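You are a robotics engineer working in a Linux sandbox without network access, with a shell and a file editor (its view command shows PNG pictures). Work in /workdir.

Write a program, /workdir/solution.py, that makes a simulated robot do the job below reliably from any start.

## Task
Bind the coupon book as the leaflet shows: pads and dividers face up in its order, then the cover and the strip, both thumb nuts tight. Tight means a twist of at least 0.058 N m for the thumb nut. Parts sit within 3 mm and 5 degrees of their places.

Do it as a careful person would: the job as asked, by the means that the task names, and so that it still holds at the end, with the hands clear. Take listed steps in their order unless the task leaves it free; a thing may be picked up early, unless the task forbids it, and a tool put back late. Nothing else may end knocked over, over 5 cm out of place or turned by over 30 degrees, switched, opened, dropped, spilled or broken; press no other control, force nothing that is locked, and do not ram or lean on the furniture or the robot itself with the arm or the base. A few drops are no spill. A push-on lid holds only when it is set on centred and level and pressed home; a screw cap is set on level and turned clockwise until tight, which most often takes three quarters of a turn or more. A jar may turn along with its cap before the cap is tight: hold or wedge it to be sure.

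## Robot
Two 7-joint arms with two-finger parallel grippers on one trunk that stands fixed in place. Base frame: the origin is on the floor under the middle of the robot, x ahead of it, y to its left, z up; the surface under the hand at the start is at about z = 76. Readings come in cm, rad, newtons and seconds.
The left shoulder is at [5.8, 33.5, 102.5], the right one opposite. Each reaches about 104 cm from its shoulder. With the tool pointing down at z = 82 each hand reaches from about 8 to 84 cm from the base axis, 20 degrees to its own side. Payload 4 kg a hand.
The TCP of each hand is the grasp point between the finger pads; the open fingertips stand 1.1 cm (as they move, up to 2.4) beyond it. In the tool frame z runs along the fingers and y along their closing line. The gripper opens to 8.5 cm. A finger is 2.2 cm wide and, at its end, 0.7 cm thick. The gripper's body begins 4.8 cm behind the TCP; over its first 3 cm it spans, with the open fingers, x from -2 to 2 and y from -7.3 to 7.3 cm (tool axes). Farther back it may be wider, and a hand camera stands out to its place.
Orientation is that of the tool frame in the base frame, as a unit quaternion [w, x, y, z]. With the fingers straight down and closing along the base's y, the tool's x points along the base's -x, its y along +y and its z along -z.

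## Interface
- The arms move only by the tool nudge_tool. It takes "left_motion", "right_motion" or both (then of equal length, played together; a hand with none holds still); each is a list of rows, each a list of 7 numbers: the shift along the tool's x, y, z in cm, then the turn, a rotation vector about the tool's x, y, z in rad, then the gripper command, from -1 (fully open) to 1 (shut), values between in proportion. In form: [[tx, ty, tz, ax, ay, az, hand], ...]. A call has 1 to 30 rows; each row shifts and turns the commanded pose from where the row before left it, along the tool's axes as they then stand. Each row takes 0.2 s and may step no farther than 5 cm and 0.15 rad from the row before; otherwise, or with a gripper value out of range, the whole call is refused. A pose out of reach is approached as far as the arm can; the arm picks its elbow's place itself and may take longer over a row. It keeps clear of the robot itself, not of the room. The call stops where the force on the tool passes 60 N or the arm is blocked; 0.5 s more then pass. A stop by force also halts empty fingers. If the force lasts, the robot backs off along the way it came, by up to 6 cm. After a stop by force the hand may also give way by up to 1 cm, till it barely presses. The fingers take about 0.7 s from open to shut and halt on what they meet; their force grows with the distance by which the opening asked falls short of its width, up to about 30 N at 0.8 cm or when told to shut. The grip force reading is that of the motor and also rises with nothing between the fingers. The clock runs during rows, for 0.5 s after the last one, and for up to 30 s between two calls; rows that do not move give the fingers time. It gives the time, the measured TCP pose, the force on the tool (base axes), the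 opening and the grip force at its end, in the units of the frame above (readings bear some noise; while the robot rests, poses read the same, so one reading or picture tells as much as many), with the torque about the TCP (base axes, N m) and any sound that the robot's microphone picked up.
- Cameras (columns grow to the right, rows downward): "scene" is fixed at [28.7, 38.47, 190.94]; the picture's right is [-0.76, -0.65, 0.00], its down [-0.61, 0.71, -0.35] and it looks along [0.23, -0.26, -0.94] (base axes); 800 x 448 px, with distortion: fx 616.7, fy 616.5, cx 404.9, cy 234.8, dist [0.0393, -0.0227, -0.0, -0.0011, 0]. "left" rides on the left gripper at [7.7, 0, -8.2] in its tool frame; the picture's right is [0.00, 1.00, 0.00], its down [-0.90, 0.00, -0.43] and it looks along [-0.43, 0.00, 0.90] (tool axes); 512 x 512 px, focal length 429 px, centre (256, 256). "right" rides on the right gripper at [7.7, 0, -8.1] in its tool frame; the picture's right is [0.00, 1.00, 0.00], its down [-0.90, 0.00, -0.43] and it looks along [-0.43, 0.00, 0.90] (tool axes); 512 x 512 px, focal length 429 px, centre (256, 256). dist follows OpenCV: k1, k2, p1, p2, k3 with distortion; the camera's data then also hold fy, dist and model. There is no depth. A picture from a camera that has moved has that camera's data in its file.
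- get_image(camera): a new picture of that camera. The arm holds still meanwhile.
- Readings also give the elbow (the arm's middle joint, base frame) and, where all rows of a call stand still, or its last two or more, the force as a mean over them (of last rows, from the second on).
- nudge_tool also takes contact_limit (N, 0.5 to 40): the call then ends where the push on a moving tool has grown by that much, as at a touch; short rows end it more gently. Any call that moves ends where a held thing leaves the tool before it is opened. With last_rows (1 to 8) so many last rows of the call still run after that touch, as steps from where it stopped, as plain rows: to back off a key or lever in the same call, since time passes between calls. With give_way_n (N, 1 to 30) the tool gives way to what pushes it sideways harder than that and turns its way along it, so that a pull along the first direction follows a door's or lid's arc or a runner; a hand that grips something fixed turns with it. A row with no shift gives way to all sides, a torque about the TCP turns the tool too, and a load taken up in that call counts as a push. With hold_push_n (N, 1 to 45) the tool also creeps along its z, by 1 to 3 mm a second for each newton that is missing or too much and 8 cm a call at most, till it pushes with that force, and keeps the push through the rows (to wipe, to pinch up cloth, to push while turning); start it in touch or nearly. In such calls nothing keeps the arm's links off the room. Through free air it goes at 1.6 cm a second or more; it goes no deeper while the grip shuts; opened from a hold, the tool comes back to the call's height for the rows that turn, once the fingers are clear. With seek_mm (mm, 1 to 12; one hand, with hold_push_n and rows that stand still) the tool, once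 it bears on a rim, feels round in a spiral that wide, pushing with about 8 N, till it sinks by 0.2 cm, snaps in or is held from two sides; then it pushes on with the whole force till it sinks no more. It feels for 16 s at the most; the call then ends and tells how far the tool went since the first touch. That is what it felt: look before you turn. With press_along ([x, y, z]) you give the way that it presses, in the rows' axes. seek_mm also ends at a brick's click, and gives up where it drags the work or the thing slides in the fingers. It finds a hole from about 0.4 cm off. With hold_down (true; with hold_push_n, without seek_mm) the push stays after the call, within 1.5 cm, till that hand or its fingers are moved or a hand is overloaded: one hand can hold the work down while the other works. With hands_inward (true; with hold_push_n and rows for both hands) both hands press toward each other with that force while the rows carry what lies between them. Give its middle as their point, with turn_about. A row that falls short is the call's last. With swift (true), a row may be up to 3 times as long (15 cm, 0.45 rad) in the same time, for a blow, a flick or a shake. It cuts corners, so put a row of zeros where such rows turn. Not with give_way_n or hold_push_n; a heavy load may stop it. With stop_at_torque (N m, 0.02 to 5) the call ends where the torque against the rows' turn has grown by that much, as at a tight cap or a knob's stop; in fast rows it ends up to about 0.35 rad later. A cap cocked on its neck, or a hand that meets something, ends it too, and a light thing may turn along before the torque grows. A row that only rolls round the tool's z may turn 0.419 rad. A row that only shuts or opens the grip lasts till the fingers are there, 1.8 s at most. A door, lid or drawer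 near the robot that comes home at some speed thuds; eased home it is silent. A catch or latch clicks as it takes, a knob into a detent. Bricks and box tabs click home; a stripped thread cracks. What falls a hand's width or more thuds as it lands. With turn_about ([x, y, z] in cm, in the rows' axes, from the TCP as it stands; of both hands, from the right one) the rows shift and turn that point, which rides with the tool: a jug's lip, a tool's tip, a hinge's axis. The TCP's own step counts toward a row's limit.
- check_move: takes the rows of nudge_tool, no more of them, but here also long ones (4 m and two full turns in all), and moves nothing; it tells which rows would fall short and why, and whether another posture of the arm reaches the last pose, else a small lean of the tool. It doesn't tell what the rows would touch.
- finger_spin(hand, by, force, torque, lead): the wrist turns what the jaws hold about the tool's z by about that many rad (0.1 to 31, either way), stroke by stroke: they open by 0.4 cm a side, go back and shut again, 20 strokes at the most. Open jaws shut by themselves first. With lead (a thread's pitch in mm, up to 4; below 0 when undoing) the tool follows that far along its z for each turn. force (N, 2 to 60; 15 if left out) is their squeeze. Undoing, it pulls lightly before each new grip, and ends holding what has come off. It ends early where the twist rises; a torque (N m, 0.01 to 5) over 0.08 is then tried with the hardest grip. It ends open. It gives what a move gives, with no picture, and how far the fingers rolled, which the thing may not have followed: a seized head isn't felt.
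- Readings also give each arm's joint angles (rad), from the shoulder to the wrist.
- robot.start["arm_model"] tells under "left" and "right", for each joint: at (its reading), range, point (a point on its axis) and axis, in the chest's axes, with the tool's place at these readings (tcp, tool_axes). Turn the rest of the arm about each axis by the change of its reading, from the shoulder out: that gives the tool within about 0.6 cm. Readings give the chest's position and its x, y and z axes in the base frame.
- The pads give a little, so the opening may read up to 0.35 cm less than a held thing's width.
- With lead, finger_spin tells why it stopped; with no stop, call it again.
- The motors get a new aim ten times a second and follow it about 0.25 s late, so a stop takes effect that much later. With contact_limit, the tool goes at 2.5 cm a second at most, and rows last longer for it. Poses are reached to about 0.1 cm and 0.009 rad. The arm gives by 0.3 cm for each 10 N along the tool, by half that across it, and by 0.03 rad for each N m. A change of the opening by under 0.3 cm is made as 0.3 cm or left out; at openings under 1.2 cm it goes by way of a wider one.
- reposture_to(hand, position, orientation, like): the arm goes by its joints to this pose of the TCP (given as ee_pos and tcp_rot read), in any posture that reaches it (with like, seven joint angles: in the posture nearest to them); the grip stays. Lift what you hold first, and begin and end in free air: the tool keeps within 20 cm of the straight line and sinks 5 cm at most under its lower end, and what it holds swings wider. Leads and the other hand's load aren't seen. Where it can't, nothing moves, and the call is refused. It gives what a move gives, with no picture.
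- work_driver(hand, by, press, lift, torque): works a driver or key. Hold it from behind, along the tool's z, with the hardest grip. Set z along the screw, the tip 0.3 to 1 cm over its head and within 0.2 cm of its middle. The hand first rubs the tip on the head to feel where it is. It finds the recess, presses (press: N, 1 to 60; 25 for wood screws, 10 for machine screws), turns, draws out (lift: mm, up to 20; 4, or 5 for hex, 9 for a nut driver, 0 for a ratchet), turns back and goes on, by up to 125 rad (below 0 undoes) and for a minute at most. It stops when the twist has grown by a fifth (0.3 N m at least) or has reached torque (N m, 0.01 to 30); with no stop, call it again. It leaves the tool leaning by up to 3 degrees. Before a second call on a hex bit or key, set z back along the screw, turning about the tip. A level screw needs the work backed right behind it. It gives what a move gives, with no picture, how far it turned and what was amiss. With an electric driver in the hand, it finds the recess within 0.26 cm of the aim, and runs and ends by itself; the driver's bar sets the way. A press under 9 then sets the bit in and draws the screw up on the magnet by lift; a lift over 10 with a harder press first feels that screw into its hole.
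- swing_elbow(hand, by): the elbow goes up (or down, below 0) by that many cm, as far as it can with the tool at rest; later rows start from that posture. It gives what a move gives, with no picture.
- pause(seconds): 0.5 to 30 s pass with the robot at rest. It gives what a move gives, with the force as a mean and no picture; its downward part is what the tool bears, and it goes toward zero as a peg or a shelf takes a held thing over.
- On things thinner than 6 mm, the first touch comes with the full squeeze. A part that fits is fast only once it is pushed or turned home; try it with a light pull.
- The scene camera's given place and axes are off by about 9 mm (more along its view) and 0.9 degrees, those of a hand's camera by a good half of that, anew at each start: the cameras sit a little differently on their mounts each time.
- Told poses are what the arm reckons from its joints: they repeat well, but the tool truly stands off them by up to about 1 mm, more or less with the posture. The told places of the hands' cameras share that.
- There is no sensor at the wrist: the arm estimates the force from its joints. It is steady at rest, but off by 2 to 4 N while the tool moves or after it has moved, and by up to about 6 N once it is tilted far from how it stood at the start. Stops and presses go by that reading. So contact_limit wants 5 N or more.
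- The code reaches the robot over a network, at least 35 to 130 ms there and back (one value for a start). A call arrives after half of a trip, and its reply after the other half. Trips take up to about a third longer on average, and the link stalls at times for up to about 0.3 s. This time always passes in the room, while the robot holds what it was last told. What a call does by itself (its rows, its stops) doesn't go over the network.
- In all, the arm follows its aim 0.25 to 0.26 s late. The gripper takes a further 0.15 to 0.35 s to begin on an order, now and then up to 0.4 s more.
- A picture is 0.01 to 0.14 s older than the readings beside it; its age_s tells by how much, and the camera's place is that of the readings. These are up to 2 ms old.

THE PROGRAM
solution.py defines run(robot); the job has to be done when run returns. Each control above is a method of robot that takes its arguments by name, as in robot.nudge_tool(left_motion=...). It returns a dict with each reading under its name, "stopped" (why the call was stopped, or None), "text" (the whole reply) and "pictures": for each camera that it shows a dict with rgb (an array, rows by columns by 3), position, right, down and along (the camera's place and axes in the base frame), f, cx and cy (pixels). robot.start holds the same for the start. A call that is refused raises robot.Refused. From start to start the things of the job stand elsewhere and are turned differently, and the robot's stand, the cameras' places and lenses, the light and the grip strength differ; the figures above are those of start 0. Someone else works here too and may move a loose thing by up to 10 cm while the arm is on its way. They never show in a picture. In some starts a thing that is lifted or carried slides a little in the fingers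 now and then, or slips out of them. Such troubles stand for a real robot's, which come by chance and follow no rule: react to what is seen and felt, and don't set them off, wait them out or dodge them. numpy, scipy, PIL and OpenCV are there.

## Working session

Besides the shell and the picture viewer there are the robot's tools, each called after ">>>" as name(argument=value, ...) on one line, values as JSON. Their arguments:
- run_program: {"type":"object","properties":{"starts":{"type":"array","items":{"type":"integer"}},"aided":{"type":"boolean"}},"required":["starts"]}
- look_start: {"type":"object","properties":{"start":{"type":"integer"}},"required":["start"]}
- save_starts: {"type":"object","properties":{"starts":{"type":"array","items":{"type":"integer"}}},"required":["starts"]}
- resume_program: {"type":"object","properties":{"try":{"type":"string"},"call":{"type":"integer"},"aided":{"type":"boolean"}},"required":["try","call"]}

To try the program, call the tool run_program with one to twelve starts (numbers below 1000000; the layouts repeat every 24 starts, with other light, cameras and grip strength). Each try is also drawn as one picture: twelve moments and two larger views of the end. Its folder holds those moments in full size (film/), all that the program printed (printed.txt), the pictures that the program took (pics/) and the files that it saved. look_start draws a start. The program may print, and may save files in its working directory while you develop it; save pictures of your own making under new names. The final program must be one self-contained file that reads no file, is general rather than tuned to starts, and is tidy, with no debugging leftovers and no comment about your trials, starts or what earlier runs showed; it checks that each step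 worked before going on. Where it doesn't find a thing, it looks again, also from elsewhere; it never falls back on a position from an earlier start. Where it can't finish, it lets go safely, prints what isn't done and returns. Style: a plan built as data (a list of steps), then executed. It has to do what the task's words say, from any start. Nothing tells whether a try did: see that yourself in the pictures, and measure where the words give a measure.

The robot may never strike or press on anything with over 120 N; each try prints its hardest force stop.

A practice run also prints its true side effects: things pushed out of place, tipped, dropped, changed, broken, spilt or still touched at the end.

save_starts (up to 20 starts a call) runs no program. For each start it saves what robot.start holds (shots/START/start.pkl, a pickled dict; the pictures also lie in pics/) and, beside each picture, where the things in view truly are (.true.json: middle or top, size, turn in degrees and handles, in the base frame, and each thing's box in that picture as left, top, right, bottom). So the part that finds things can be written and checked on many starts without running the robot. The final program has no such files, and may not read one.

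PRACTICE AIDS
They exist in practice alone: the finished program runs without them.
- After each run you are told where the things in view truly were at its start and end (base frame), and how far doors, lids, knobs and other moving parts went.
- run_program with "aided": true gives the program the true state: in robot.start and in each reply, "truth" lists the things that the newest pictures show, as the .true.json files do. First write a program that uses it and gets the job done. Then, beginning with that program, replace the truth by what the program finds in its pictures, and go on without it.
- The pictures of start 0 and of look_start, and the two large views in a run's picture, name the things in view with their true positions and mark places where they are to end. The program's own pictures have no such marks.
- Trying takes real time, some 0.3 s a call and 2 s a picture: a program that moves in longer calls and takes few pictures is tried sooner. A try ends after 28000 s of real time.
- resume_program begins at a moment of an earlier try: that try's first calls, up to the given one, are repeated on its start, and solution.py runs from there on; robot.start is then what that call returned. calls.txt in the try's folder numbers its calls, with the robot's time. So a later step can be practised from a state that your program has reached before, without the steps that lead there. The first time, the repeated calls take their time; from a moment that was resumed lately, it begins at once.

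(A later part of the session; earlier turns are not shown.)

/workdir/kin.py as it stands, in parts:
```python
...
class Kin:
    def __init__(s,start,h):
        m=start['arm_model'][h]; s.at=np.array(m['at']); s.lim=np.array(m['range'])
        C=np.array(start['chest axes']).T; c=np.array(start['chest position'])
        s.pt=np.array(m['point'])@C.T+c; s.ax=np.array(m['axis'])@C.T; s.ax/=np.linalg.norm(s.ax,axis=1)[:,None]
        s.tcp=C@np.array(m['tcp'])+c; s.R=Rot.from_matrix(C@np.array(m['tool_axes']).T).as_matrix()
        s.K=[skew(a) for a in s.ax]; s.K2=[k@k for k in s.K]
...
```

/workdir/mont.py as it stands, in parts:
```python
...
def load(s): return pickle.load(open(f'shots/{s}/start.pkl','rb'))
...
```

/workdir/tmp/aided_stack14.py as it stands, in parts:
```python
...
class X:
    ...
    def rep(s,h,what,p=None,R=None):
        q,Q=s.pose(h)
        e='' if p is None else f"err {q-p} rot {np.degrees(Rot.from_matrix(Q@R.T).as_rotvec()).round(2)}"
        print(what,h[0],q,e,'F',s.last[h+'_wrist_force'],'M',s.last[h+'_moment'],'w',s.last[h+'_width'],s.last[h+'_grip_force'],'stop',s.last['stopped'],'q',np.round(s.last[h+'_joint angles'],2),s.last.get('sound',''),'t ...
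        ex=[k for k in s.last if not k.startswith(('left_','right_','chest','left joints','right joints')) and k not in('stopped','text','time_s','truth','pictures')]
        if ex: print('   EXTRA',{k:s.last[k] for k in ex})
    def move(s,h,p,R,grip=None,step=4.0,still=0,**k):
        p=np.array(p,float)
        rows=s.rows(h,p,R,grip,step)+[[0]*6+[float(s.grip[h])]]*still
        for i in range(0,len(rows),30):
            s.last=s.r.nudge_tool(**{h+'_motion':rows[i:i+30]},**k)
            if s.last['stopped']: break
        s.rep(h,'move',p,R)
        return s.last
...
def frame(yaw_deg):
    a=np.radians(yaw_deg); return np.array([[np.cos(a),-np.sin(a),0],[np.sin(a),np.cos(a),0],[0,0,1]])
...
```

View /workdir/tmp/a.png

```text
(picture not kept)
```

```bash
cd /workdir; ls; ls src 2>/dev/null; python3 - <<'EOF'
import pickle,numpy as np
np.set_printoptions(precision=1,suppress=True,linewidth=200)
for s in range(24):
    st=pickle.load(open(f'shots/{s}/start.pkl','rb'))
    print(s,st['left_ee_pos'],st['left_joint angles'][6],st['right_ee_pos'],st['right_joint angles'][6],np.array(st['arm_model']['left']['point'][1])+st['chest position'])
EOF
grep -h -B1 -A6 "short" runs/00[4-7]*/printed.txt | head -30 | cut -c1-300
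```

```text
crop.py
kin.py
lib0.py
mm.py
mont.py
pics
runs
sel.py
shots
solution.py
start0
t1.py
t2.py
t3.py
tmp
tr.py
vis0.py
0 [41.04, 64.93, 104.42] -2.248 [40.26, -22.16, 110.04] 2.515 [  5.8  33.5 102.5]
1 [49.54, 22.28, 101.97] 2.571 [47.73, -26.05, 101.08] 2.428 [  5.8  33.5 102.5]
2 [41.94, 18.99, 110.18] 2.712 [43.7, -14.28, 108.49] 2.503 [  6.1  33.5 102.5]
3 [32.18, 56.12, 109.52] -2.4 [43.3, -15.53, 109.68] 2.513 [  5.7  33.4 102.5]
4 [53.56, 9.05, 100.63] 2.47 [51.34, -35.96, 101.28] -2.592 [  6.1  33.5 102.5]
5 [43.21, 32.96, 105.83] 2.562 [43.46, -15.08, 104.92] 2.494 [  6.5  32.7 102.5]
6 [39.54, 55.18, 106.23] -2.463 [36.97, 7.13, 100.7] 2.239 [  5.8  33.5 102.5]
7 [42.09, 18.66, 106.56] 2.656 [42.19, -18.38, 110.76] 2.512 [  6.   33.5 102.5]
8 [43.11, 62.98, 101.71] -2.372 [37.13, 6.3, 101.99] 2.25 [  5.7  33.5 102.5]
9 [40.77, 54.44, 110.73] -2.443 [45.21, 8.4, 105.4] 2.337 [  6.   33.5 102.5]
10 [44.95, 9.83, 106.93] 2.461 [49.48, -31.01, 104.43] 2.595 [  6.1  33.5 102.5]
11 [49.81, 21.74, 105.2] 2.463 [43.98, -13.39, 110.75] 2.491 [  5.8  33.5 102.5]
12 [41.6, 19.61, 108.77] 2.356 [44.26, -12.74, 106.34] 2.443 [  5.7  33.5 102.5]
13 [48.88, 59.47, 100.54] -2.368 [45.41, 7.42, 105.89] 2.351 [  5.9  33.5 102.5]
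14 [42.47, 46.21, 108.24] -2.663 [37.64, 0.97, 106.09] 2.325 [  6.1  33.5 102.5]
15 [46.89, 27.6, 101.07] 2.477 [52.23, -14.94, 102.96] 2.506 [  5.7  33.4 102.5]
16 [39.79, 54.27, 110.67] -2.475 [37.62, 0.38, 108.84] 2.335 [  5.9  33.5 102.5]
17 [42.63, 52.0, 106.87] -2.508 [37.57, 1.41, 104.07] 2.316 [  6.   33.5 102.5]
18 [41.51, 55.26, 111.06] -2.426 [37.59, 1.27, 100.6] 2.314 [  5.9  33.5 102.5]
19 [50.71, 31.02, 102.05] 2.576 [42.67, -17.15, 108.69] 2.553 [  5.7  33.4 102.5]
20 [47.41, 26.49, 108.67] 2.417 [44.24, -12.44, 106.68] 2.438 [  5.7  33.4 102.5]
21 [48.93, 23.78, 102.48] 2.423 [43.53, -14.78, 107.52] 2.492 [  5.7  33.5 102.5]
22 [46.27, 59.36, 101.8] -2.403 [37.52, 2.8, 101.23] 2.288 [  5.8  33.5 102.5]
23 [32.15, 56.0, 105.67] -2.398 [47.48, -26.47, 108.99] 2.498 [  5.7  33.5 102.5]
move left [40. 23. 81.] err [ 3.4  17.96  4.7 ] rot [  0.246  -0.246 -30.922] F [0.9, -1.2, -1.1] w 6.43 0.0 stop None [] t 14.0
left hand would fall short: row 1 (row 1: the arm would meet the other arm; short by 60.0 cm and 0.0 rad; no clear posture reaches the last pose from here)
dict_keys(['stopped', 'text', 'left hand would fall short', 'truth', 'pictures'])
move left [40. 23. 86.] err [ 3.4  17.96 -0.3 ] rot [  0.246  -0.246 -30.922] F [0.9, -1.1, -1.1] w 7.44 0.1 stop None [] t 15.5
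move left [40. 23. 86.] err [ 3.4  17.96 -0.3 ] rot [  0.246  -0.246 -30.922] F [0.9, -1.1, -1.2] w 6.43 0.1 stop None [] t 16.8
move left [40. 23. 86.] err [ 3.4  17.96 -0.3 ] rot [  0.246  -0.246 -30.922] F [1.0, -1.1, -1.0] w 5.32 0.0 stop None [] t 18.1
move left [40. 23. 86.] err [ 3.4  17.96 -0.3 ] rot [  0.246  -0.246 -30.922] F [1.0, -1.1, -1.0] w 4.24 0.0 stop None [] t 19.4
move left [40. 23. 86.] err [ 3.4  17.96 -0.3 ] rot [  0.246  -0.246 -30.922] F [1.1, -1.1, -1.0] w 3.25 0.1 stop None [] t 20.7
move left [40. 23. 86.] err [ 3.4  17.96 -0.3 ] rot [  0.082  -0.246 -30.922] F [1.0, -1.0, -0.9] w 2.12 0.0 stop None [] t 22.0
```

```bash
cd /workdir; mkdir -p src data; cat > src/a_base.py <<'EOF'
"""Binds the coupon book: threads pads, dividers, cover and strip on the posts and tightens both thumb nuts.

Lengths are in cm, poses are 4x4 matrices in the base frame. A flat part's origin is the middle of its
underside; x runs along it, y toward its holes and z out of its face. The board's x runs to the reader's
right and its y toward the leaflet.
"""
from dataclasses import dataclass
from itertools import product

import cv2
import numpy as np
from scipy.optimize import least_squares, linear_sum_assignment
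from scipy.spatial.transform import Rotation


# ---------------------------------------------------------------- the job

@dataclass(frozen=True)
class Part:
    name: str
    length: float
    width: float
    thick: float
    colour: tuple
    hole_y: float = 1.8
    tab: float = 0.0


def pad(shade, colour):
    return Part(shade + " pad", 12.0, 5.4, 0.6, colour)


def divider(shade, colour):
    return Part(shade + " divider", 12.0, 5.4, 0.15, colour, tab=1.2)


BACK = Part("back cover", 12.4, 5.6, 0.3, (100, 65, 135))
COVER = Part("front cover", 12.4, 5.6, 0.25, (190, 155, 175))
STRIP = Part("binding strip", 10.8, 1.5, 0.3, (200, 150, 55), hole_y=0.0)
LAYERS = [
    pad("blue", (70, 135, 205)), divider("teal", (55, 160, 145)),
    pad("green", (105, 185, 80)), divider("brown", (180, 130, 80)),
    pad("yellow", (235, 205, 55)), divider("red", (195, 55, 50)),
    pad("orange", (235, 135, 45)), divider("white", (225, 220, 210)),
    pad("pink", (235, 135, 160)), COVER, STRIP,
]
PARTS = [BACK] + LAYERS

HOLE_X, HOLE_RADIUS = 4.0, 0.3
POST_RADIUS, POST_HEIGHT = 0.225, 5.4
NUT_RADIUS, NUT_HEIGHT, NUT_SHOULDER, NUT_TOP_RADIUS = 0.8, 1.2, 0.9, 0.6
NUT_PITCH, TIGHT_TWIST = 0.08, 0.058
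BOARD_LENGTH, BOARD_WIDTH, BOARD_TOP = 86.0, 26.0, 76.6
RAIL_HEIGHT, RAIL_WIDTH, RAIL_GAUGE = 0.8, 0.7, 5.2

HANDS = ("left", "right")
FULL_OPENING = 8.52
WRIST_LENGTH = 30.95
ARM_SPAN = (26.0, 72.8)


class Trouble(Exception):
    """A step did not work out."""


# ---------------------------------------------------------------- geometry

UP = np.array([0.0, 0.0, 1.0])
FLIP = np.diag([1.0, -1.0, -1.0, 1.0])


def pose(rotation, position):
    matrix = np.eye(4)
    matrix[:3, :3], matrix[:3, 3] = rotation, position
    return matrix


def shift(x=0.0, y=0.0, z=0.0):
    return pose(np.eye(3), (x, y, z))


def turn(axis, degrees):
    i, j = {"x": (1, 2), "y": (2, 0), "z": (0, 1)}[axis]
    matrix, angle = np.eye(4), np.radians(degrees)
    matrix[i, i] = matrix[j, j] = np.cos(angle)
    matrix[j, i], matrix[i, j] = np.sin(angle), -np.sin(angle)
    return matrix


def twist(six):
    """The pose made of a shift and a rotation vector."""
    return pose(cv2.Rodrigues(np.array(six[3:6], float))[0], six[:3])


def invert(matrix):
    return pose(matrix[:3, :3].T, -matrix[:3, :3].T @ matrix[:3, 3])


def apply(matrix, points):
    return np.asarray(points, float) @ matrix[:3, :3].T + matrix[:3, 3]


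def rotation_vector(matrix):
    return Rotation.from_matrix(matrix[:3, :3]).as_rotvec()


def gap(a, b):
    """Distance and angle in degrees between two poses."""
    between = invert(a) @ b
    return np.linalg.norm(between[:3, 3]), np.degrees(np.linalg.norm(rotation_vector(between)))


def heading(matrix):
    return np.degrees(np.arctan2(matrix[1, 0], matrix[0, 0]))


def slope(matrix):
    """Degrees between a pose's z and the vertical."""
    return np.degrees(np.arccos(np.clip(matrix[2, 2], -1, 1)))


def level(matrix):
    return shift(*matrix[:3, 3]) @ turn("z", heading(matrix))


def wrap(degrees):
    return (degrees + 180) % 360 - 180


def unit(vector):
    return vector / np.linalg.norm(vector, axis=-1, keepdims=True)


def grid(*axes):
    return np.array(list(product(*axes)), float)


def part_points(part):
    """Points that span a flat part, in its own frame."""
    along = np.linspace(-part.length / 2, part.length / 2 + part.tab, 13)
    return grid(along, np.linspace(-part.width / 2, part.width / 2, 6), (0, part.thick))


def fingertip(opening):
    """How far the fingertips stand beyond the TCP."""
    return np.sqrt(5.715 ** 2 - (opening / 2 - 0.49) ** 2) - 3.254


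def finger_sections(opening):
    """Sections of a finger from its tip to its knuckle: z, half thickness in x, inner y and outer y."""
    tip, half = fingertip(opening), opening / 2
    return np.array([(tip, 1.1, half, half + 0.7), (tip - 2.0, 1.1, half, half + 0.75),
                     (tip - 3.75, 1.4, half, half + 1.7), (tip - 5.1, 1.9, half, half + 3.1),
                     (-7.5, 2.0, 0.0, 6.3 + opening / 12)])


def hand_points(opening):
    """Points that span the fingers, the gripper's body, its camera and the wrist, in the tool frame."""
    sections, points = finger_sections(opening), []
    tip = sections[0, 0]
    for z in (tip, tip - 0.5, tip - 1.1, tip - 2, tip - 3, tip - 3.75, tip - 5.1, -5.5, -7.5):
        thick, inner, outer = (np.interp(-z, -sections[:, 0], sections[:, k]) for k in (1, 2, 3))
        points.append(grid((-thick, 0, thick), (-outer, -inner, inner, outer), (z,)))
    around = np.radians(np.arange(0, 360, 30))
    for z, radius in ((-9, 3.9), (-13, 3.9), (-17, 4.6), (-24, 4.6), (-31, 4.8)):
        points.append(np.c_[radius * np.cos(around), radius * np.sin(around), np.full(12, z)])
    points.append(grid((5.6, 10.0), (-2.3, 0, 2.3), (-7.6, -11)))
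    return np.vstack(points)
EOF
cat > src/b_rig.py <<'EOF'


# ---------------------------------------------------------------- the arms

def split_lean(tool):
    """A tool's orientation as a lean away from straight down (a rotation vector) and a yaw in degrees."""
    axis = np.cross(-UP, tool[:3, 2])
    lean = axis / max(np.linalg.norm(axis), 1e-9) * np.arccos(np.clip(-tool[2, 2], -1, 1))
    return lean, heading(twist(np.r_[0, 0, 0, -lean]) @ tool)


def between(start, goal, yaw_change, stride, swing):
    """Poses from start to goal, at most stride cm and swing degrees apart."""
    (lean0, yaw0), (lean1, yaw1) = split_lean(start), split_lean(goal)
    if yaw_change is None:
        yaw_change = wrap(yaw1 - yaw0)
    angle = abs(yaw_change) + np.degrees(np.linalg.norm(lean1 - lean0))
    travel = goal[:3, 3] - start[:3, 3]
    count = int(max(1, np.ceil(np.linalg.norm(travel) / stride), np.ceil(angle / swing)))
    return [twist(np.r_[start[:3, 3] + t * travel, lean0 + t * (lean1 - lean0)])
            @ turn("z", yaw0 + t * yaw_change) @ FLIP for t in np.arange(1, count + 1) / count]


class Arm:
    """One arm: its readings, the pose it was last told, and its moves."""

    def __init__(self, rig, name):
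        self.rig, self.name = rig, name
        start = rig.robot.start
        chest = pose(np.transpose(start["chest axes"]), start["chest position"])
        self.shoulder = apply(chest, start["arm_model"][name]["point"][1])
        self.aim, self.settled = self.tool, 1
        self.opening = self.read("width")
        self.mount = invert(self.tool) @ camera_pose(start["pictures"][name])
        self.mount_error = np.eye(4)
        self.calibrated = False
        self.load = np.zeros((0, 3))

    def read(self, what):
        return self.rig.reading[f"{self.name}_{what}"]

    @property
    def tool(self):
        return pose(Rotation.from_quat(np.roll(self.read("tcp_rot"), -1)).as_matrix(), self.read("ee_pos"))

    def wrist_offset(self, tool):
        return tool[:3, 3] - WRIST_LENGTH * tool[:3, 2] - self.shoulder

    def reach_to_spare(self, tool):
        distance = np.linalg.norm(self.wrist_offset(tool))
        return min(distance - ARM_SPAN[0], ARM_SPAN[1] - distance)

    def winding(self, tool):
        """Degrees between the camera's side of the hand and the way from the shoulder to the wrist."""
        offset = self.wrist_offset(tool)
        return wrap(split_lean(tool)[1] - np.degrees(np.arctan2(offset[1], offset[0])))

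    def yaw_change(self, start, goal):
        """The turn from start to goal that does not swing the camera past the shoulder."""
        change = wrap(split_lean(goal)[1] - split_lean(start)[1])
        return change + 360 * round((self.winding(goal) - self.winding(start) - change) / 360)

    def rows(self, poses, opening):
        """The rows that lead through the poses, rounded as the robot takes them, and where they end."""
        at, rows = self.aim, []
        for goal in poses:
            step = invert(at) @ goal
            six = np.r_[np.round(step[:3, 3], 2), np.round(rotation_vector(step), 3)]
            rows.append([*six.tolist(), float(np.clip(1 - 2 * opening / FULL_OPENING, -1, 1))])
            at = at @ twist(six)
        return rows, at

    def can_follow(self, poses):
        sparse = poses[::-1][::-(-len(poses) // 30)][::-1]
        try:
            reply = self.rig.robot.check_move(**{self.name + "_motion": self.rows(sparse, self.opening)[0]})
        except self.rig.robot.Refused:
            return False
        return not any("short" in key for key in reply)

    def follow(self, poses, opening=None, **options):
        """Moves through the poses; tells whether the hand got to the last one."""
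        self.opening = self.opening if opening is None else opening
        for first in range(0, len(poses), 30):
            rows, self.aim = self.rows(poses[first:first + 30], self.opening)
            self.rig.call("nudge_tool", **{self.name + "_motion": rows}, **options)
            distance, angle = gap(self.aim, self.tool)
            if self.rig.reading["stopped"] or distance > 0.6 or angle > 3:
                self.resume_here()
                return False
        self.settled += 1
        self.aim = self.aim @ twist(self.lag() / min(self.settled, 8))
        return True

    def lag(self):
        error = invert(self.aim) @ self.tool
        return np.r_[error[:3, 3], rotation_vector(error)]

    def resume_here(self):
        self.aim, self.settled = self.tool, 1

    def line(self, goal, stride=2.0, opening=None, **options):
        return self.follow(between(self.aim, goal, None, stride, 6), opening, **options)

    def grip(self, opening):
        self.opening = opening
        rows = self.rows([self.aim], opening)[0]
        self.rig.call("nudge_tool", **{self.name + "_motion": rows})

    def holds(self, width):
        return abs(self.read("width") - width + 0.1) < 0.35 and self.read("grip_force") > 6

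    def reposture(self, goal):
        orientation = np.roll(Rotation.from_matrix(goal[:3, :3]).as_quat(), 1)
        done = self.rig.call("reposture_to", hand=self.name, position=goal[:3, 3].tolist(),
                             orientation=orientation.tolist())
        self.resume_here()
        distance, angle = gap(self.tool, goal)
        return done and distance < 1 and angle < 4

    def resting_pose(self):
        outward = np.sign(self.shoulder[1])
        return shift(*self.shoulder + (27, 7 * outward, 9)) @ turn("z", -60 * outward) @ FLIP

    def look(self):
        picture = self.rig.robot.get_image(camera=self.name)["pictures"][self.name]
        return View(picture, self)


class Rig:
    def __init__(self, robot):
        self.robot, self.reading = robot, robot.start
        self.arms = [Arm(self, name) for name in HANDS]

    def other(self, arm):
        return self.arms[arm is self.arms[0]]

    def call(self, control, **arguments):
        """Makes a call that moves; after a refusal the readings are taken afresh."""
        try:
            self.reading = getattr(self.robot, control)(**arguments)
            return True
        except self.robot.Refused:
            self.reading = self.robot.pause(seconds=0.5)
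            return False
EOF
```

```text
(no output)
```

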